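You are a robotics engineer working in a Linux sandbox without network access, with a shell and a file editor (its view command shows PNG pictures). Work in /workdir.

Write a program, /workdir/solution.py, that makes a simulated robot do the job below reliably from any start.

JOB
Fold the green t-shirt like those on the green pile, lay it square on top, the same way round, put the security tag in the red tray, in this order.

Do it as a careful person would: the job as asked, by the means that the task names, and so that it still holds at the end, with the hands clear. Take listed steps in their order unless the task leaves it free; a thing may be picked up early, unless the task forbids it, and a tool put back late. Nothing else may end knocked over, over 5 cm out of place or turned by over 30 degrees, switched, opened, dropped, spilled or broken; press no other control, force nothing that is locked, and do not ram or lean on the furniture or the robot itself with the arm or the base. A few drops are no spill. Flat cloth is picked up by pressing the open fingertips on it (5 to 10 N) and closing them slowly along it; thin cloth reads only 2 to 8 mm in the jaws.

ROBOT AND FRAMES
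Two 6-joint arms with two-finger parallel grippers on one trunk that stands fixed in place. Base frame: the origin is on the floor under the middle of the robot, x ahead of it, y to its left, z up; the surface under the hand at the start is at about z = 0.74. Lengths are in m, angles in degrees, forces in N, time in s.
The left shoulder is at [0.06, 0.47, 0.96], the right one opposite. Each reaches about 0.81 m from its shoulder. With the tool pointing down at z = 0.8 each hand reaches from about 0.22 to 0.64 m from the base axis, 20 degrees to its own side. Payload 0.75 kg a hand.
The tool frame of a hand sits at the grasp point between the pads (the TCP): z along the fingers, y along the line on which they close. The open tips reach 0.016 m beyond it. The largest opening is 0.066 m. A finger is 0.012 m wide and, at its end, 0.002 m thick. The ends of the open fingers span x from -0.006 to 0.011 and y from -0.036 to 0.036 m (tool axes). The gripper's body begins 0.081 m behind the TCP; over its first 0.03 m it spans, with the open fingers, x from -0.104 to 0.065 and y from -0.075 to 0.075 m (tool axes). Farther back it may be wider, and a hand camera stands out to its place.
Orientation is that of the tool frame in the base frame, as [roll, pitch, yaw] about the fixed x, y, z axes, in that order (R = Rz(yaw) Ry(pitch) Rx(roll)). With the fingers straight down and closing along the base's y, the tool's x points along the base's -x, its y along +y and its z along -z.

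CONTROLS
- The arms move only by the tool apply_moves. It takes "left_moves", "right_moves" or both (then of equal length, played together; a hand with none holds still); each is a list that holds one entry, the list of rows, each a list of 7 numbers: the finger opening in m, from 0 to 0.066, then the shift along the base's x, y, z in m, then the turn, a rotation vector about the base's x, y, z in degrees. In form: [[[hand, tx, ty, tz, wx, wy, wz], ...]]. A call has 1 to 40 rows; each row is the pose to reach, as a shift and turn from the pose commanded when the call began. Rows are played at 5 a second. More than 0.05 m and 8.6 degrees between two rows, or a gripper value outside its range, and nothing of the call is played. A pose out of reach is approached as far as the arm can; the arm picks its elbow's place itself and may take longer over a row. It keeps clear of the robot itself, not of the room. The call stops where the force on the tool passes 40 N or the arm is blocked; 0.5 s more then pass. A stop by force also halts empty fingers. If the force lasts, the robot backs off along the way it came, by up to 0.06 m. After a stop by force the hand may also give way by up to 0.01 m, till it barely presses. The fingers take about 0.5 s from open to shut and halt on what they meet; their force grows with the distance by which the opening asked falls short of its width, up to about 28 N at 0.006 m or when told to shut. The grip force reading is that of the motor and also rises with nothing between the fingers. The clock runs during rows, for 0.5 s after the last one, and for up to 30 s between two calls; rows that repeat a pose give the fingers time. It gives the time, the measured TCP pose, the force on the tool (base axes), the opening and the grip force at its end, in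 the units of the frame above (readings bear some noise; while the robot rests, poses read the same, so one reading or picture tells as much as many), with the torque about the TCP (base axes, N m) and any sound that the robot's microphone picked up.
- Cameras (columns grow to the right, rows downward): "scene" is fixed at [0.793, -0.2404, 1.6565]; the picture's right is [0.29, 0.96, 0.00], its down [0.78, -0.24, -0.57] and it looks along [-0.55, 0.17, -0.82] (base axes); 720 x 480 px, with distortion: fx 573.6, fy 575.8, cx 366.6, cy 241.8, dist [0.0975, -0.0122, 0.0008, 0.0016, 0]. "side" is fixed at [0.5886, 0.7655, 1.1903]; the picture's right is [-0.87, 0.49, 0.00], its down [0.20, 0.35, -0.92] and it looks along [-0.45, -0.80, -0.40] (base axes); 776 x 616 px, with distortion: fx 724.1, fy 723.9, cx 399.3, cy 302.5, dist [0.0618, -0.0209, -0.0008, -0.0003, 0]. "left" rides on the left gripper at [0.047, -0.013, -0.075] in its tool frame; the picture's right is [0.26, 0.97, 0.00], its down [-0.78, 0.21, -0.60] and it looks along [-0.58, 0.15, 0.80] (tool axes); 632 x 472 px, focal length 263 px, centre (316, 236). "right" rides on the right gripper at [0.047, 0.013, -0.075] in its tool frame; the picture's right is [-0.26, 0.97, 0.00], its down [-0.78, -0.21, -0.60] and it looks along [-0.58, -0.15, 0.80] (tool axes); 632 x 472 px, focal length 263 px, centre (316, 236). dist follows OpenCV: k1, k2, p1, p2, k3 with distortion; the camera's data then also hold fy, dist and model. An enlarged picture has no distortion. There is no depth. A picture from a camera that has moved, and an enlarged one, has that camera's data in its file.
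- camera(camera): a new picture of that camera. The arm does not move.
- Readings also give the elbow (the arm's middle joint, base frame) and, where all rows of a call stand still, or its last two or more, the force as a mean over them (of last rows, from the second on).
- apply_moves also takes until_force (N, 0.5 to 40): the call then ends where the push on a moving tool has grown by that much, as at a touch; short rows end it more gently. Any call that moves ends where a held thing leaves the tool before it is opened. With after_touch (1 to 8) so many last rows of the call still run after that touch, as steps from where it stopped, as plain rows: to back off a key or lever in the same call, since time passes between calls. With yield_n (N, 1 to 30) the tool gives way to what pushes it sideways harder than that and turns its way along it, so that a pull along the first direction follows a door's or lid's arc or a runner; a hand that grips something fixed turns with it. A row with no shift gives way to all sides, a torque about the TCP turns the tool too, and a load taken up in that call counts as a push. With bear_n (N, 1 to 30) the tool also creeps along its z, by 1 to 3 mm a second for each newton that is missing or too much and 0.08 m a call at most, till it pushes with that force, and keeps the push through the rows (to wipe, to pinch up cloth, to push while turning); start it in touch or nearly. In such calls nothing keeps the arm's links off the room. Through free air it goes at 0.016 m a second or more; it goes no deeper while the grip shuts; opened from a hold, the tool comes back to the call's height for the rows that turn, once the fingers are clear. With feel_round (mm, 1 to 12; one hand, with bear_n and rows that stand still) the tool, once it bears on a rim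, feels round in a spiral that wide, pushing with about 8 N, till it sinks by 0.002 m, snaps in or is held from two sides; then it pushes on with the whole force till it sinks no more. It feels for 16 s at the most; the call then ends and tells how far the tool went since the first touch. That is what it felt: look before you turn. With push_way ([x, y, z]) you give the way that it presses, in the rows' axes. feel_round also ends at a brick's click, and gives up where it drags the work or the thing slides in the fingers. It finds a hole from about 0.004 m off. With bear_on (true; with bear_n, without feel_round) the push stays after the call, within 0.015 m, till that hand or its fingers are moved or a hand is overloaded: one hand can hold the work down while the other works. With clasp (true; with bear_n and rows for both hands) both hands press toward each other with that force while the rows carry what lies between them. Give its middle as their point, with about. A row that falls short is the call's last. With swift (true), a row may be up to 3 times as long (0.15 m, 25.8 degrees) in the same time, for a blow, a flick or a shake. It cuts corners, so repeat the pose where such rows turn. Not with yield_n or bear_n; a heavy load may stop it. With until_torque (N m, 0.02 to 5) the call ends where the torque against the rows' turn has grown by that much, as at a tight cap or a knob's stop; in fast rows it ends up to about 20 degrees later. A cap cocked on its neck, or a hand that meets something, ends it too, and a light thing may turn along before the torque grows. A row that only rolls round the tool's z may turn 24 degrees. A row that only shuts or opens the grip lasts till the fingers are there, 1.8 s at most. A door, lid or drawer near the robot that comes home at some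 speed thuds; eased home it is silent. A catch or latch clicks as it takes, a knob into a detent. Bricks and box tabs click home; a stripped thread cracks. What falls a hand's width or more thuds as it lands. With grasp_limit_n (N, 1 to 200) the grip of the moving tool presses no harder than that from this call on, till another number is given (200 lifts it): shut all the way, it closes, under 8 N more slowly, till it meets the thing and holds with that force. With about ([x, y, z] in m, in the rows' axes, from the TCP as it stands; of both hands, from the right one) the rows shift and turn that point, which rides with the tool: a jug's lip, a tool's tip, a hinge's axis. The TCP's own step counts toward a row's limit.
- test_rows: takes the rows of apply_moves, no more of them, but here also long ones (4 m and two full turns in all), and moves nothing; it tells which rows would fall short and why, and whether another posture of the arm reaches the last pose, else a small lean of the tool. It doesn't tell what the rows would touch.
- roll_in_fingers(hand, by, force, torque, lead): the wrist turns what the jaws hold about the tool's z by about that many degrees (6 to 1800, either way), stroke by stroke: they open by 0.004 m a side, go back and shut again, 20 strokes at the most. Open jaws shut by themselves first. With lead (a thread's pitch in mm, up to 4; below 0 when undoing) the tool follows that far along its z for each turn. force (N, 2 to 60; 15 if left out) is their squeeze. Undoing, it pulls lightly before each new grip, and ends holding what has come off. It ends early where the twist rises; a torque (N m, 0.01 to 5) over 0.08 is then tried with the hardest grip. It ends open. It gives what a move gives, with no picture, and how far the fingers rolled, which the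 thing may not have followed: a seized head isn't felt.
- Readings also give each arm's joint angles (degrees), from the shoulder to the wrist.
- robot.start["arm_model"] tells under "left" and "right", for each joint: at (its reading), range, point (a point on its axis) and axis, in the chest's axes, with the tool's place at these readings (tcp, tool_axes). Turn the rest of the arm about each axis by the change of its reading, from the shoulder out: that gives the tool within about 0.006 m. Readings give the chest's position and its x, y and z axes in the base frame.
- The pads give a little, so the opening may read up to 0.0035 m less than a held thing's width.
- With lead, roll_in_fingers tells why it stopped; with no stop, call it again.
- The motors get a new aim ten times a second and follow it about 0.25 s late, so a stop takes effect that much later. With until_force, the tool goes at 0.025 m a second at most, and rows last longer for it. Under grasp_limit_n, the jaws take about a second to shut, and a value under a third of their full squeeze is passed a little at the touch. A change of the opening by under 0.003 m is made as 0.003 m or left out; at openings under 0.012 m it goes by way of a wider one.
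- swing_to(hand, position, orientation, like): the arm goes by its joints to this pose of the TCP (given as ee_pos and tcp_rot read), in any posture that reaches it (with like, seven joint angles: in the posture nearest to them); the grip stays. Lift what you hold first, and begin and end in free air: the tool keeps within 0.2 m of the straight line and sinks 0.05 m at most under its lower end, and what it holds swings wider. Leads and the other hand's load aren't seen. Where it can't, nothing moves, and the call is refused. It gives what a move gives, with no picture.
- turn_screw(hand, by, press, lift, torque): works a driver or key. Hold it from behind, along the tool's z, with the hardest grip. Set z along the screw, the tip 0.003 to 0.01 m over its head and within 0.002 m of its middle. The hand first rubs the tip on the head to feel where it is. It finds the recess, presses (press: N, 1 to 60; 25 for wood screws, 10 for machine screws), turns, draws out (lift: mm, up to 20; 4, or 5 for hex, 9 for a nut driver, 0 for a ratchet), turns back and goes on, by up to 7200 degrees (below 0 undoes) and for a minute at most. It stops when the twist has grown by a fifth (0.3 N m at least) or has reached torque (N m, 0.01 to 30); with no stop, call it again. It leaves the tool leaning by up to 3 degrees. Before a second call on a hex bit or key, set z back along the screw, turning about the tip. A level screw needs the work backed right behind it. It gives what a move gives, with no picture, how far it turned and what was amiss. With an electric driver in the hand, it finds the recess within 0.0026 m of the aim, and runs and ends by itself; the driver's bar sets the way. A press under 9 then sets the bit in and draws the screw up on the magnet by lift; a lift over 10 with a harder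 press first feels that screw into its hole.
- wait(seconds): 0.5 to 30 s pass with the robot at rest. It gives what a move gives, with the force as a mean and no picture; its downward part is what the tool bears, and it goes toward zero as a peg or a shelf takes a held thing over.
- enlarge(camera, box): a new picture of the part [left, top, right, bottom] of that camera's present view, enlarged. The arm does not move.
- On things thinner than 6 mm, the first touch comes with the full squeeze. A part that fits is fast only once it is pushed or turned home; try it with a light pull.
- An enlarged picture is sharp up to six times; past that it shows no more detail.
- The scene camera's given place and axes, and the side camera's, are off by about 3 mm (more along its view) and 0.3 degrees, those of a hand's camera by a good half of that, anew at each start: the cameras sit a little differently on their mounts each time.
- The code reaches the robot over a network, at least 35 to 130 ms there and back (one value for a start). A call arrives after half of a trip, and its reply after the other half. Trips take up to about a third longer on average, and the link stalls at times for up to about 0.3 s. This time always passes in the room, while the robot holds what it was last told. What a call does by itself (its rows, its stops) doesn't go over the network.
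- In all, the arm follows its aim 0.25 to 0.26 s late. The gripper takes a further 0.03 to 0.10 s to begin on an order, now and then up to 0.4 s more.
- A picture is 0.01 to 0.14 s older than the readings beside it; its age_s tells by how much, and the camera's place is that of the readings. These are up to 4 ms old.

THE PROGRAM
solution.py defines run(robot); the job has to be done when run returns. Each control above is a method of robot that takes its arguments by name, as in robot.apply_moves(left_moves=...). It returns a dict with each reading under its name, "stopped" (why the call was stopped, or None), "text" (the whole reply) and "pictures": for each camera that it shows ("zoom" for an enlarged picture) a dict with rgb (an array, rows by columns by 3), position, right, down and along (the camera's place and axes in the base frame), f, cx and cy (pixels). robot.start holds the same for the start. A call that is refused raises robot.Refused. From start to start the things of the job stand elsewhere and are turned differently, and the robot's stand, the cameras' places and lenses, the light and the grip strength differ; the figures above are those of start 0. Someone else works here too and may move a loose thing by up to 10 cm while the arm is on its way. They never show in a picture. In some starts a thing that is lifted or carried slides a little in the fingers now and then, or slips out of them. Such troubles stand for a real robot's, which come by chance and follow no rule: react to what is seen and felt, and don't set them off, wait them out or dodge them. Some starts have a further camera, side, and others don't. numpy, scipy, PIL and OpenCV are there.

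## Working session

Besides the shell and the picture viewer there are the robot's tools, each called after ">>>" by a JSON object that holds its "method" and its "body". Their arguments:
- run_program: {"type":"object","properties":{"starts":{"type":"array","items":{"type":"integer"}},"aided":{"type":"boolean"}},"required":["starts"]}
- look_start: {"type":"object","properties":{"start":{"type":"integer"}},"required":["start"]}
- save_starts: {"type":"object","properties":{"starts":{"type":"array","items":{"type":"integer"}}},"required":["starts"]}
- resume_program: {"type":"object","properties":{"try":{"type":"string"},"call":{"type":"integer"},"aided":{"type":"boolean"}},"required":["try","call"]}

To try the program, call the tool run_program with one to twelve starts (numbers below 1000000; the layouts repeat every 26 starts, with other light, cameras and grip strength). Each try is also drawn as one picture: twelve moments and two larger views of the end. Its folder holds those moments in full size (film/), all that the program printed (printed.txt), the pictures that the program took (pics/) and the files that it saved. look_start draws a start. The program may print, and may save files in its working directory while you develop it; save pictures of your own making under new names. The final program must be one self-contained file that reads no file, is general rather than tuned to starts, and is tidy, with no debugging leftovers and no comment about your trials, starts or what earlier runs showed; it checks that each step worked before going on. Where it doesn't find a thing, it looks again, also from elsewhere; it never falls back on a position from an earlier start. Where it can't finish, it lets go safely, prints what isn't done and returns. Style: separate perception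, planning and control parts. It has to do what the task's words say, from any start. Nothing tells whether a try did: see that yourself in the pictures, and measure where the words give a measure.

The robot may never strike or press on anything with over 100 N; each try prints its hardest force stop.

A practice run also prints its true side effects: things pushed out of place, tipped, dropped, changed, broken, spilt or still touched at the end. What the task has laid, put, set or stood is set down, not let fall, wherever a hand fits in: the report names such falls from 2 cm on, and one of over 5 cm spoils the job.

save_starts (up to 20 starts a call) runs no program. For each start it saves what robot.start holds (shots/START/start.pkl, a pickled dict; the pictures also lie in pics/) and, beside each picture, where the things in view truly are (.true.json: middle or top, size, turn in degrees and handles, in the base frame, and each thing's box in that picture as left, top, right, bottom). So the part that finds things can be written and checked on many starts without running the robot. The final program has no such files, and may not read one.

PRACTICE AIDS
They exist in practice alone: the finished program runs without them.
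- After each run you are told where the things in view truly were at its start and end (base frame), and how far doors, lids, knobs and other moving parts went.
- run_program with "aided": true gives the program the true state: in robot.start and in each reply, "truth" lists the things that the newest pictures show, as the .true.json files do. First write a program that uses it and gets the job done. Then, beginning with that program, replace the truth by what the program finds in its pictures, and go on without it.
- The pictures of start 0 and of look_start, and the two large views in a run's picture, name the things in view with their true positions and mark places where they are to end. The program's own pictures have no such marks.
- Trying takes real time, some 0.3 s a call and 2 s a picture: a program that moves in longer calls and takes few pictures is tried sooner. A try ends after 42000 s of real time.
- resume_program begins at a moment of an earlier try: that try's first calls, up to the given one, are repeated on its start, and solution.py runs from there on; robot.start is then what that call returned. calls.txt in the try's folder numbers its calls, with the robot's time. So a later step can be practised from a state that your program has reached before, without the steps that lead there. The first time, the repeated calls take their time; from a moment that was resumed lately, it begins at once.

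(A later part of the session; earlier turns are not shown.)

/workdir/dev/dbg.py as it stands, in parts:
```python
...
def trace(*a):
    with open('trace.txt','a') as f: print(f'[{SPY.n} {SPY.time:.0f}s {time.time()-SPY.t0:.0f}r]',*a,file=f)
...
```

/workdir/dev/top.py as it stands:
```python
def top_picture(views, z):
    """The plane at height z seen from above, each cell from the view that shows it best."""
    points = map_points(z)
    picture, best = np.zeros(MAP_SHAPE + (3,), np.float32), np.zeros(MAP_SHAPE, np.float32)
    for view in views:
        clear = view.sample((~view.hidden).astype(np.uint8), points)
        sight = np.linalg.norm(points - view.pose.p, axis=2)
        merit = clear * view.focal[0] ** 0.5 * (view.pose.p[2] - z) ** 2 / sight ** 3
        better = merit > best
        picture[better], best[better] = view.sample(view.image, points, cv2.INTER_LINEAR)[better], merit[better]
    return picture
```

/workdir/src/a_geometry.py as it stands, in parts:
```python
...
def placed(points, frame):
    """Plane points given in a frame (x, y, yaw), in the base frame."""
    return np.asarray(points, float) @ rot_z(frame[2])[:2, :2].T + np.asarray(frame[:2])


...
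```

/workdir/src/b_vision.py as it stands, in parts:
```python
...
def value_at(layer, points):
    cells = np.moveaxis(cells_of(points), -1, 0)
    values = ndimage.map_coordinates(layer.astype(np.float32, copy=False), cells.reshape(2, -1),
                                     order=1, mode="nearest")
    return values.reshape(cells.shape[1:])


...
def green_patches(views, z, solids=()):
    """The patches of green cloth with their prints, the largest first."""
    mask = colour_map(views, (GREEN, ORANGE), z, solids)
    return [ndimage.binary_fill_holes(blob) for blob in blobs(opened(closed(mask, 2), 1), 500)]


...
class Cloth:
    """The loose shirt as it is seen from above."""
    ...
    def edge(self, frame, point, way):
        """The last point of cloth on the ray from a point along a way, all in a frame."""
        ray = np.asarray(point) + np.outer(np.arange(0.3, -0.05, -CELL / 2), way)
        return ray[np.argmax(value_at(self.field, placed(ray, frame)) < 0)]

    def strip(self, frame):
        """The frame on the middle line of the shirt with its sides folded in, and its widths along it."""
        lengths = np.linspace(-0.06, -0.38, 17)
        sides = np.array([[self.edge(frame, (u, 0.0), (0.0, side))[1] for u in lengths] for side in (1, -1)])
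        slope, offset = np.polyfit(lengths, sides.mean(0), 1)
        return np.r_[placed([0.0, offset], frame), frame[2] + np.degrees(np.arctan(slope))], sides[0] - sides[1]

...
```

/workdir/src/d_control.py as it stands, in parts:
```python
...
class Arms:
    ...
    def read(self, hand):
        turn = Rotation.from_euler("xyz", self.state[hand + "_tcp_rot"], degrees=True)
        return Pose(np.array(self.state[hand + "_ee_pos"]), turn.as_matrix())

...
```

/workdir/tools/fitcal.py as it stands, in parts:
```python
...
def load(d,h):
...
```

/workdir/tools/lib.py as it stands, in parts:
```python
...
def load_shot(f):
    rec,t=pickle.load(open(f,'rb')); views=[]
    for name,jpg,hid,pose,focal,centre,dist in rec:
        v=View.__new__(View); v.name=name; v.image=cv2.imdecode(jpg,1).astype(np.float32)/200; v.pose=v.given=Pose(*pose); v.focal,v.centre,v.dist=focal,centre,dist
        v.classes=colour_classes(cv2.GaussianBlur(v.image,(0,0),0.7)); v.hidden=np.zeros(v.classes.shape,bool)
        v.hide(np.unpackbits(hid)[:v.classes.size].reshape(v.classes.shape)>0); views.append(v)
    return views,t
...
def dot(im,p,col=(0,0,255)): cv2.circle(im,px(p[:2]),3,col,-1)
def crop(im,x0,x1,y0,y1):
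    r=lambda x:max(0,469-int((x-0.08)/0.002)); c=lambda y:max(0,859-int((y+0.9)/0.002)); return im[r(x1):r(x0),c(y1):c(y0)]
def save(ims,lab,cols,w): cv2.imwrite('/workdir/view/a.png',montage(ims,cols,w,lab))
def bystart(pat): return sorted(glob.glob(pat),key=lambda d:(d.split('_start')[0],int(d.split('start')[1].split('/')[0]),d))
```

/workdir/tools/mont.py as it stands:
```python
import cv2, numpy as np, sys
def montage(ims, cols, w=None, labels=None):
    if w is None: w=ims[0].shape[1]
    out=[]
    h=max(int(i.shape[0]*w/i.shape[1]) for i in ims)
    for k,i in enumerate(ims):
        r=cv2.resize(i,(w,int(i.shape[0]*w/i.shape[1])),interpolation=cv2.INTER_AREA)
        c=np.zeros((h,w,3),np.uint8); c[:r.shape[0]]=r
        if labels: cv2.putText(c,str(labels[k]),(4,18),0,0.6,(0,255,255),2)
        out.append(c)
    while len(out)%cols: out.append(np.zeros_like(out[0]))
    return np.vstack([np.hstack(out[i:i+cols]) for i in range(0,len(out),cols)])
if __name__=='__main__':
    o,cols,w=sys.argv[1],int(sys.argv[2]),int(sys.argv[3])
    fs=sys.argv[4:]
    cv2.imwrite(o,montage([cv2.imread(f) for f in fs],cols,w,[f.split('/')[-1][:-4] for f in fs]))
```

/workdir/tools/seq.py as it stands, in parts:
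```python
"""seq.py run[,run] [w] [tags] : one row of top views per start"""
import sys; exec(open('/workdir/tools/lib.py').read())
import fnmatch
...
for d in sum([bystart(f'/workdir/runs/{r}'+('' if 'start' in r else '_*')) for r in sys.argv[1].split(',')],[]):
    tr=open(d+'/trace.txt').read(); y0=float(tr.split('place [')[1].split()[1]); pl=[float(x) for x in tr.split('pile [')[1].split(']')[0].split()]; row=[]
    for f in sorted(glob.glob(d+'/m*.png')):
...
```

View /workdir/view/a.png

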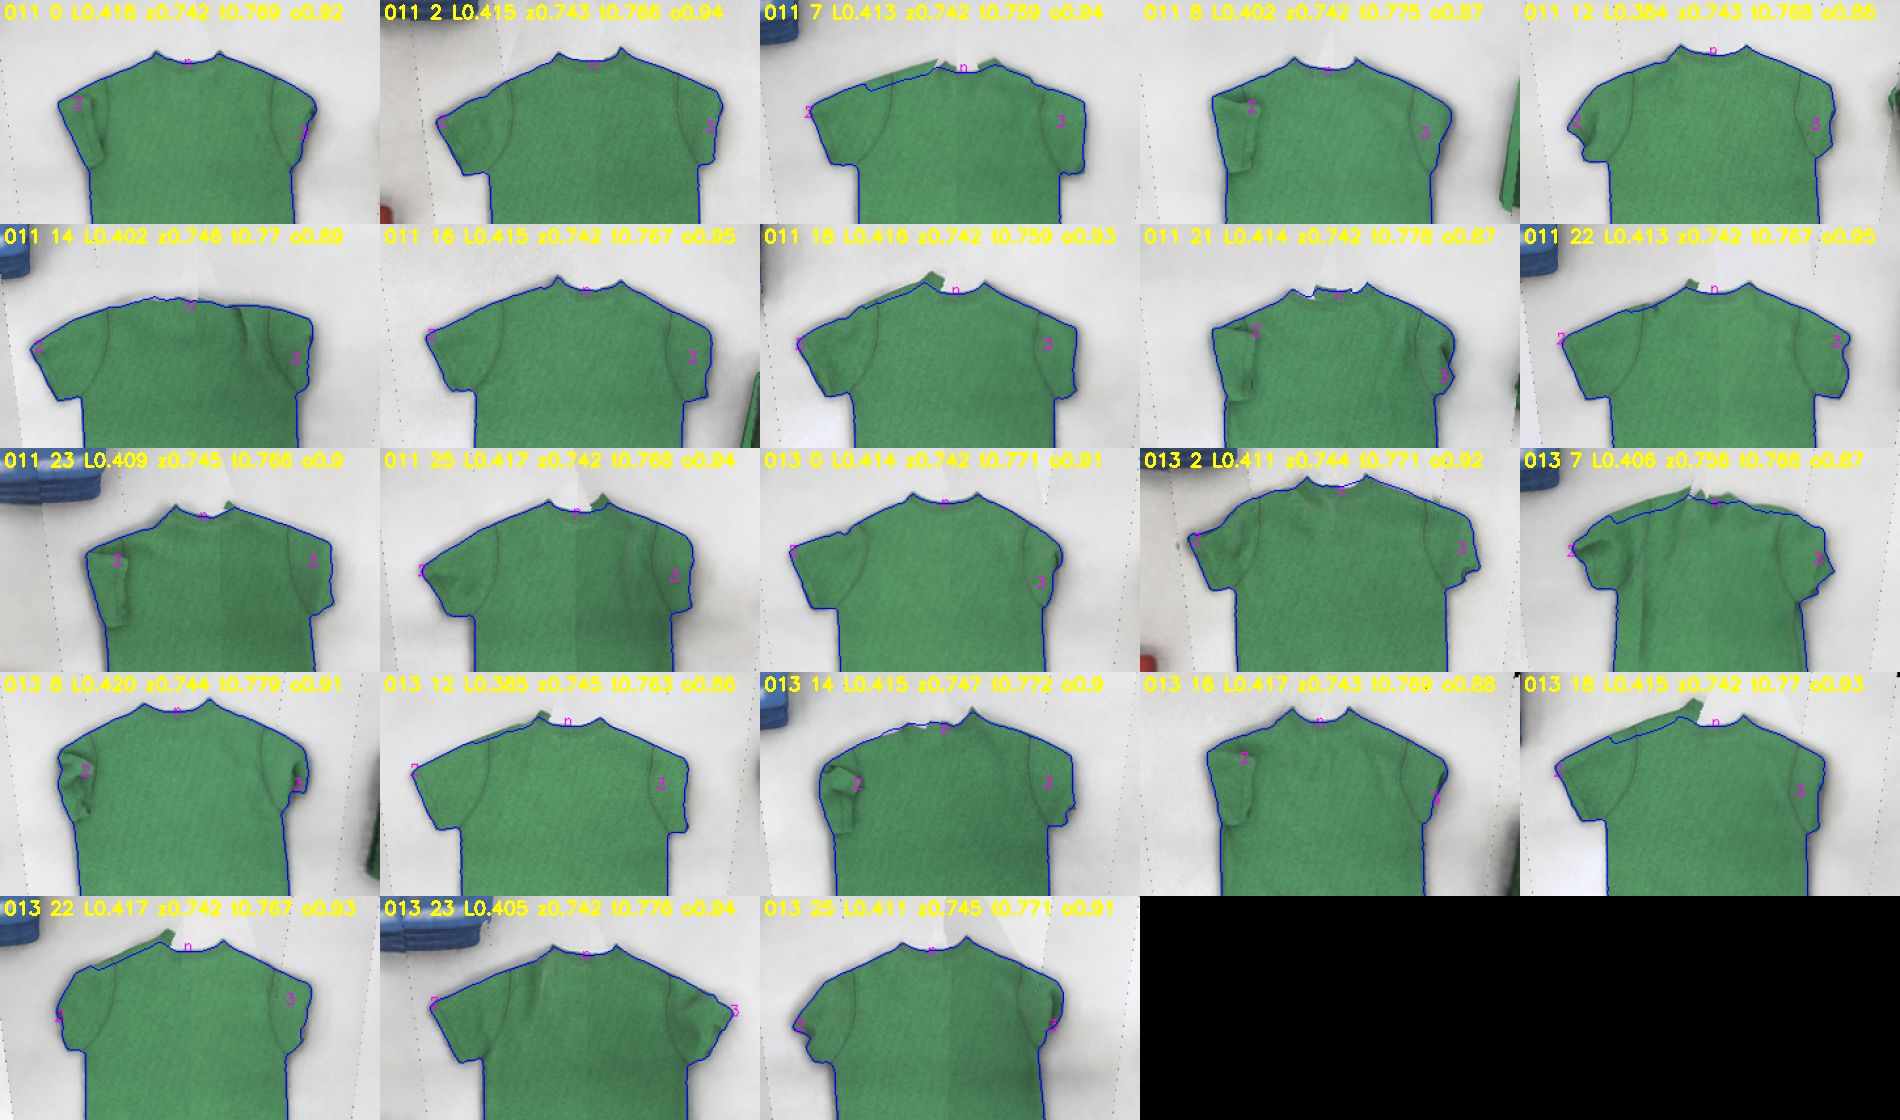

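```bash
cd /workdir && python3 tools/seq.py 013_start16,013_start18,013_start22,013_start23,013_start25 236 flat,side,half && grep -h "strip" runs/013_start*/trace.txt | sed -E 's/^\[[^]]*\]//' && cat > /tmp/c.py <<'E'
exec(open('/workdir/tools/lib.py').read())
for d in bystart('/workdir/runs/011_*')+bystart('/workdir/runs/013_*'):
    for f in sorted(glob.glob(d+'/m*_flat.pkl')):
        v,t=load_shot(f); tr=open(d+'/trace.txt').read(); g=[float(x) for x in tr.split('fit [')[1].split(']')[0].split()]
        m=[p for p in green_patches(v,0.744) if value_at(p,placed([-0.2,0],g))>0.5][0]; c=Cloth(m,False)
        pr=np.array([c.edge(g,(-0.05,x),(1,0))[0] for x in np.arange(-0.064,0.065,0.004)])
        print(d[-11:],np.round(1000*np.array([pr[:10].max(),np.median(pr[12:21]),pr[-10:].max()])),round(1000*(min(pr[:10].max(),pr[-10:].max())-np.median(pr[12:21]))),end=' | ')
E
python3 /tmp/c.py
```

```text
 strip [0.695 0.027 0.151] [0.169 0.173 0.175 0.181 0.183 0.184 0.185 0.185 0.181]
 strip [ 0.763 -0.009 -5.387] [0.182 0.188 0.186 0.186 0.19  0.188 0.19  0.19  0.187]
 strip [ 0.7    0.011 -3.763] [0.181 0.185 0.188 0.188 0.186 0.179 0.179 0.178 0.169]
 strip [0.711 0.043 1.108] [0.171 0.173 0.177 0.179 0.19  0.197 0.199 0.203 0.201]
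 strip [ 0.679  0.009 -0.611] [0.177 0.179 0.177 0.179 0.184 0.179 0.172 0.165 0.161]
 strip [ 0.724 -0.026 -3.373] [0.174 0.177 0.173 0.175 0.177 0.178 0.177 0.176 0.167]
 strip [ 0.693 -0.028 -5.304] [0.194 0.205 0.195 0.187 0.195 0.195 0.194 0.189 0.185]
 strip [ 0.677 -0.041 -6.269] [0.186 0.186 0.18  0.18  0.182 0.178 0.18  0.184 0.18 ]
 strip [0.7   0.057 4.886] [0.177 0.179 0.18  0.181 0.183 0.183 0.171 0.165 0.156]
 strip [ 0.678 -0.026 -7.845] [0.186 0.193 0.193 0.195 0.19  0.179 0.168 0.156 0.156]
 strip [0.716 0.046 2.653] [0.173 0.175 0.173 0.175 0.177 0.18  0.193 0.201 0.203]
/011_start0 [ -5. -19.  -2.] 14 | /011_start2 [  1. -16.  -3.] 13 | /011_start7 [ -1. -15.  -7.] 8 | /011_start8 [ -3. -19.  -0.] 16 | 011_start12 [ -3. -15.  -2.] 12 | 011_start14 [-15. -11.  -5.] -4 | 011_start16 [ -3. -18.  -0.] 15 | 011_start18 [ -3. -18.  -2.] 15 | 011_start21 [ -3. -14. -12.] 2 | 011_start22 [ -0. -15.  -5.] 10 | 011_start23 [ -3. -17.   2.] 14 | 011_start25 [ -5. -19.  -4.] 14 | /013_start0 [ -2. -16.  -2.] 14 | /013_start2 [ -3. -17.  -3.] 14 | /013_start7 [ -7. -10.  -2.] 3 | /013_start8 [ -2. -17.  -3.] 14 | 013_start12 [ -2. -15.  -2.] 13 | 013_start14 [  4. -14. -12.] 2 | 013_start16 [  2. -18.   1.] 19 | 013_start18 [ -1. -18.  -3.] 15 | 013_start22 [ -0. -18.  -5.] 13 | 013_start23 [ -2. -14.  -1.] 12 | 013_start25 [ -1. -17.  -3.] 14 | 
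```

View /workdir/view/a.png

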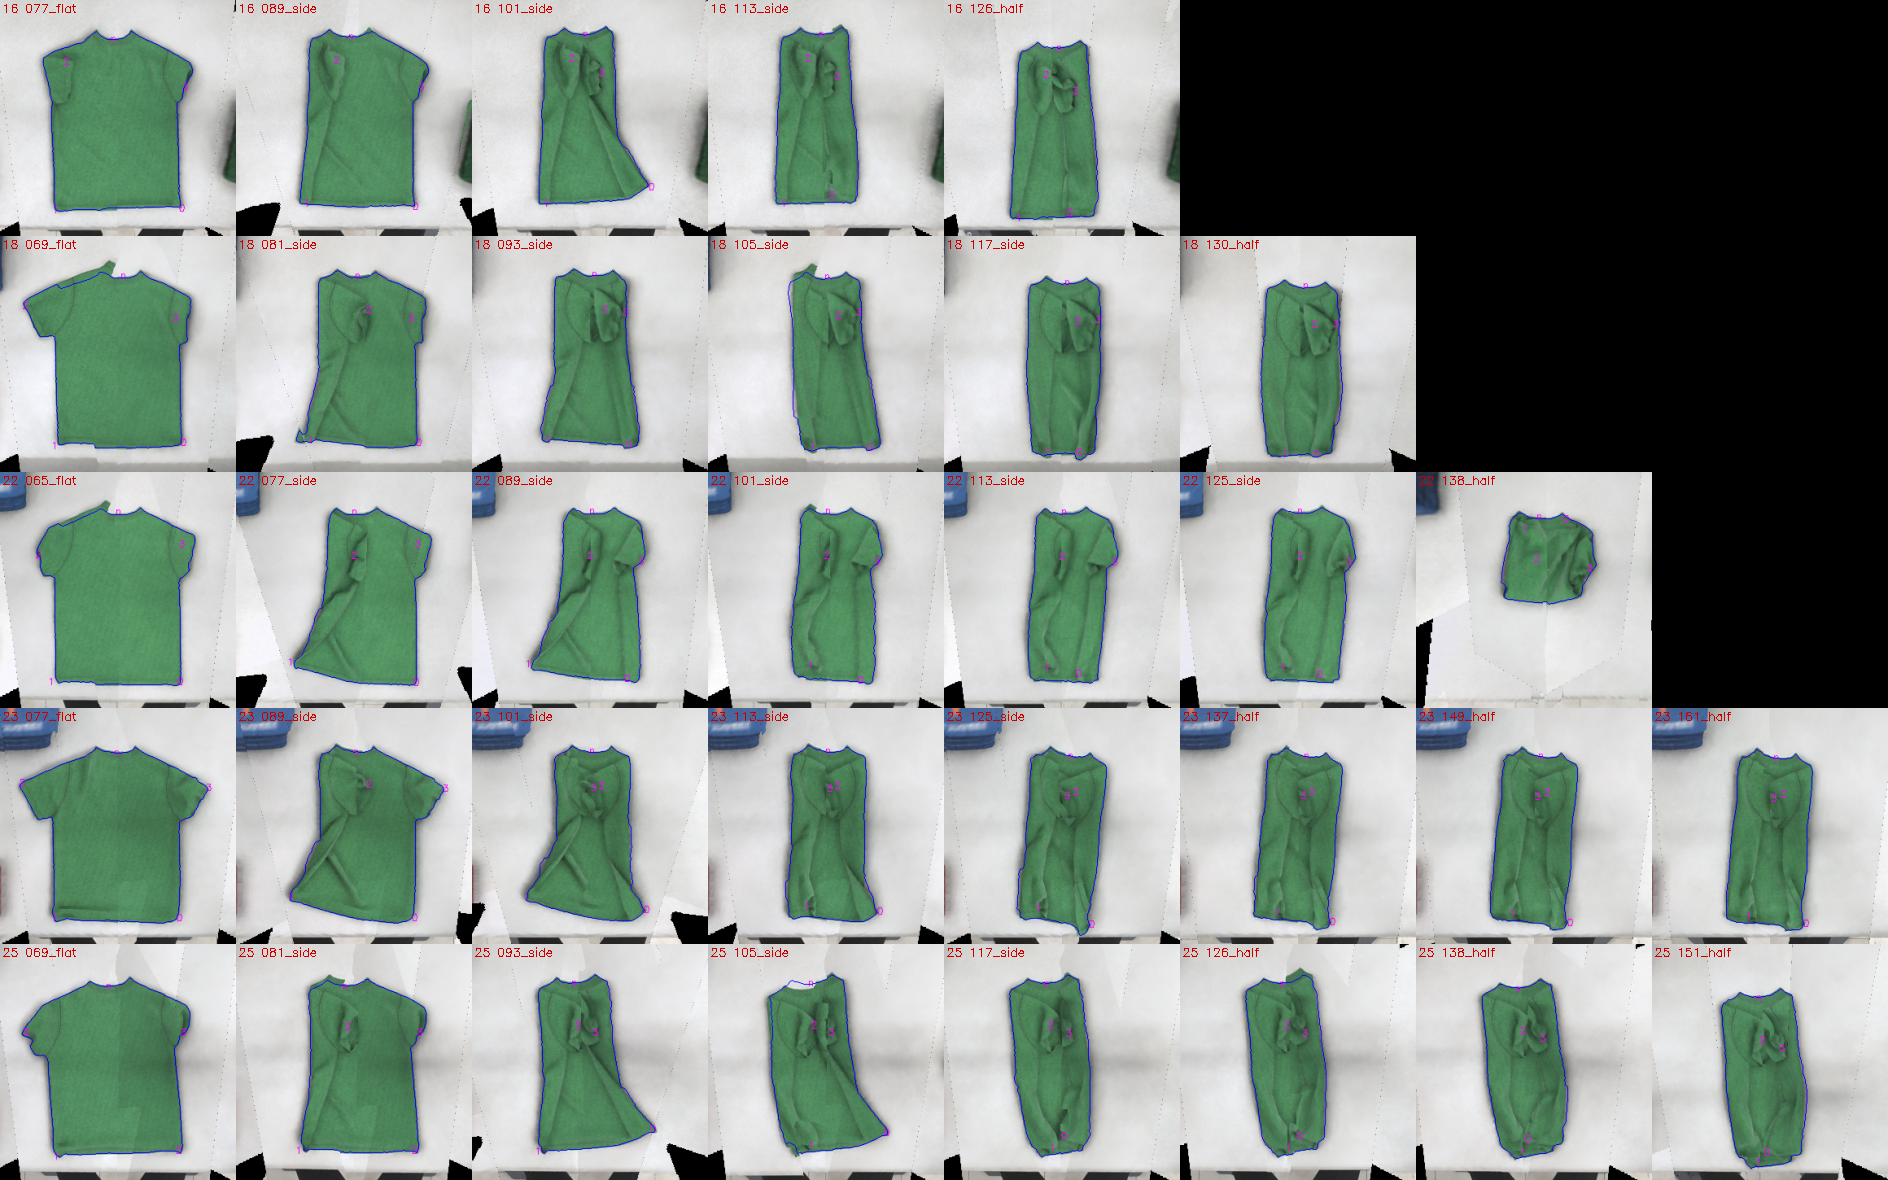

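```bash
cd /workdir && cat > /tmp/v.py <<'E'
exec(open('/workdir/tools/lib.py').read())
ims=[];lab=[]
for d in [f'/workdir/runs/013_start{s}' for s in (0,12,16,18,22,23)]:
    tr=open(d+'/trace.txt').read(); sp=[float(x) for x in tr.split('pinch right [')[1].split(']')[0].split()]
    for tag in ('stretch1','stretch','flat'):
        f=sorted(glob.glob(d+f'/m*_{tag}.png'))[-1]; im=cv2.imread(f)
        if tag=='stretch1': dot(im,sp)
        ims.append(crop(im,0.24,0.76,-0.3,0.32)); lab.append(d[-11:].strip('/').replace('_start',' ')+tag)
save(ims,lab,6,316)
E
python3 /tmp/v.py; python3 - <<'E'
import json,glob
for s in (0,7,12,16,18,22,23,25):
    print(s,sorted({round(json.load(open(f)).get('age_s',-1),2) for f in glob.glob(f'/workdir/runs/013_start{s}/pics/*left.json')}),end='; ')
E
```

```text
0 [0.02, 0.03, 0.04, 0.05, 0.06]; 7 [0.01, 0.02, 0.03, 0.04]; 12 [0.01, 0.02, 0.03, 0.04, 0.05]; 16 [0.01, 0.02, 0.03, 0.04, 0.05]; 18 [0.06, 0.07, 0.08, 0.09, 0.1]; 22 [0.02, 0.03, 0.04, 0.05]; 23 [0.02, 0.03, 0.04, 0.05, 0.06]; 25 [0.01, 0.02, 0.03, 0.04, 0.05]; Traceback (most recent call last):
  File "/tmp/v.py", line 6, in <module>
    f=sorted(glob.glob(d+f'/m*_{tag}.png'))[-1]; im=cv2.imread(f)
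      ~~~~~~~~~~~~~~~~~~~~~~~~~~~~~~~~~~~~~^^^^
IndexError: list index out of range
```

View /workdir/view/a.png

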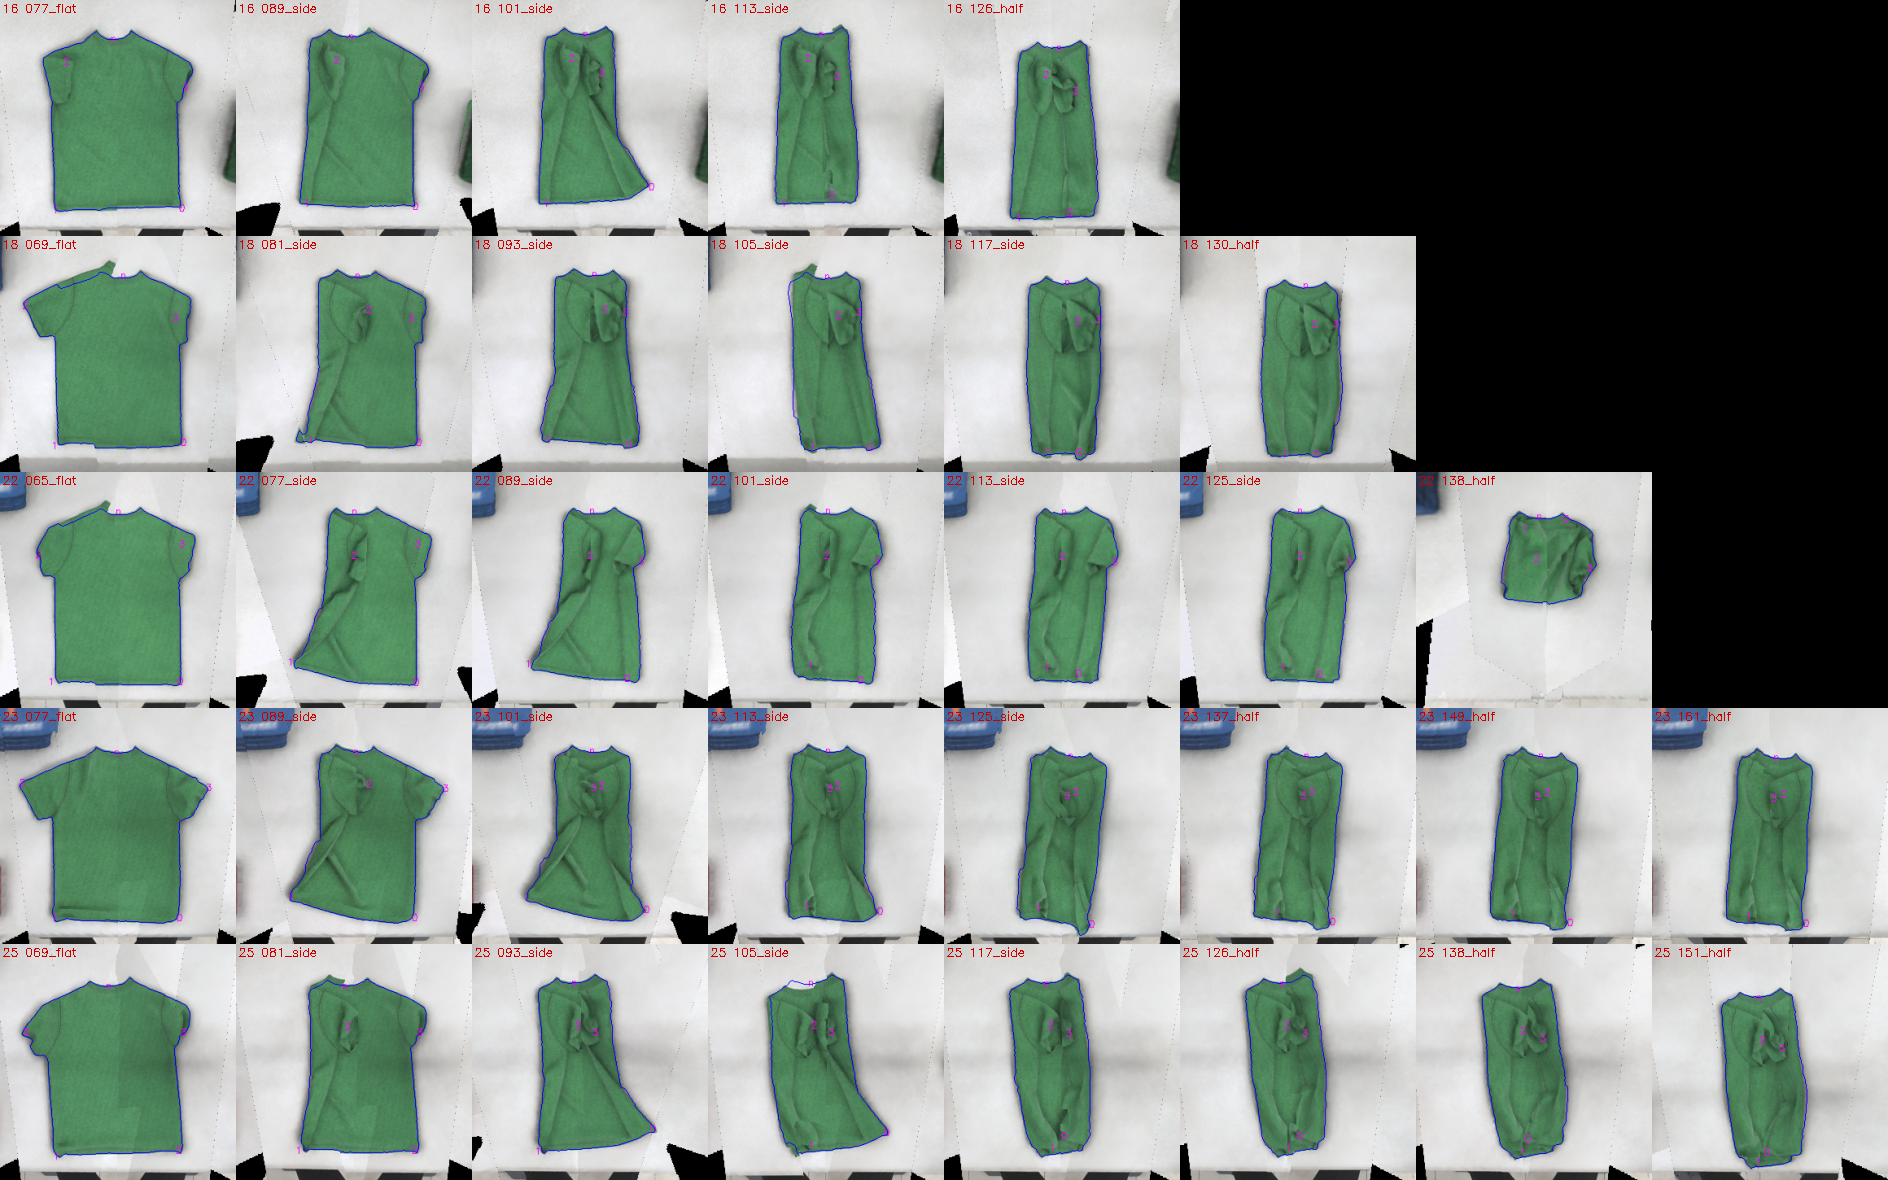

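```bash
cd /workdir && sed -i "s/for tag in ('stretch1','stretch','flat'):/for tag in (('stretch1','stretch','flat') if glob.glob(d+'\/m*_stretch1.png') else ('fetch1','fetch','flat')):/" /tmp/v.py && python3 /tmp/v.py
```

```text
(no output)
```

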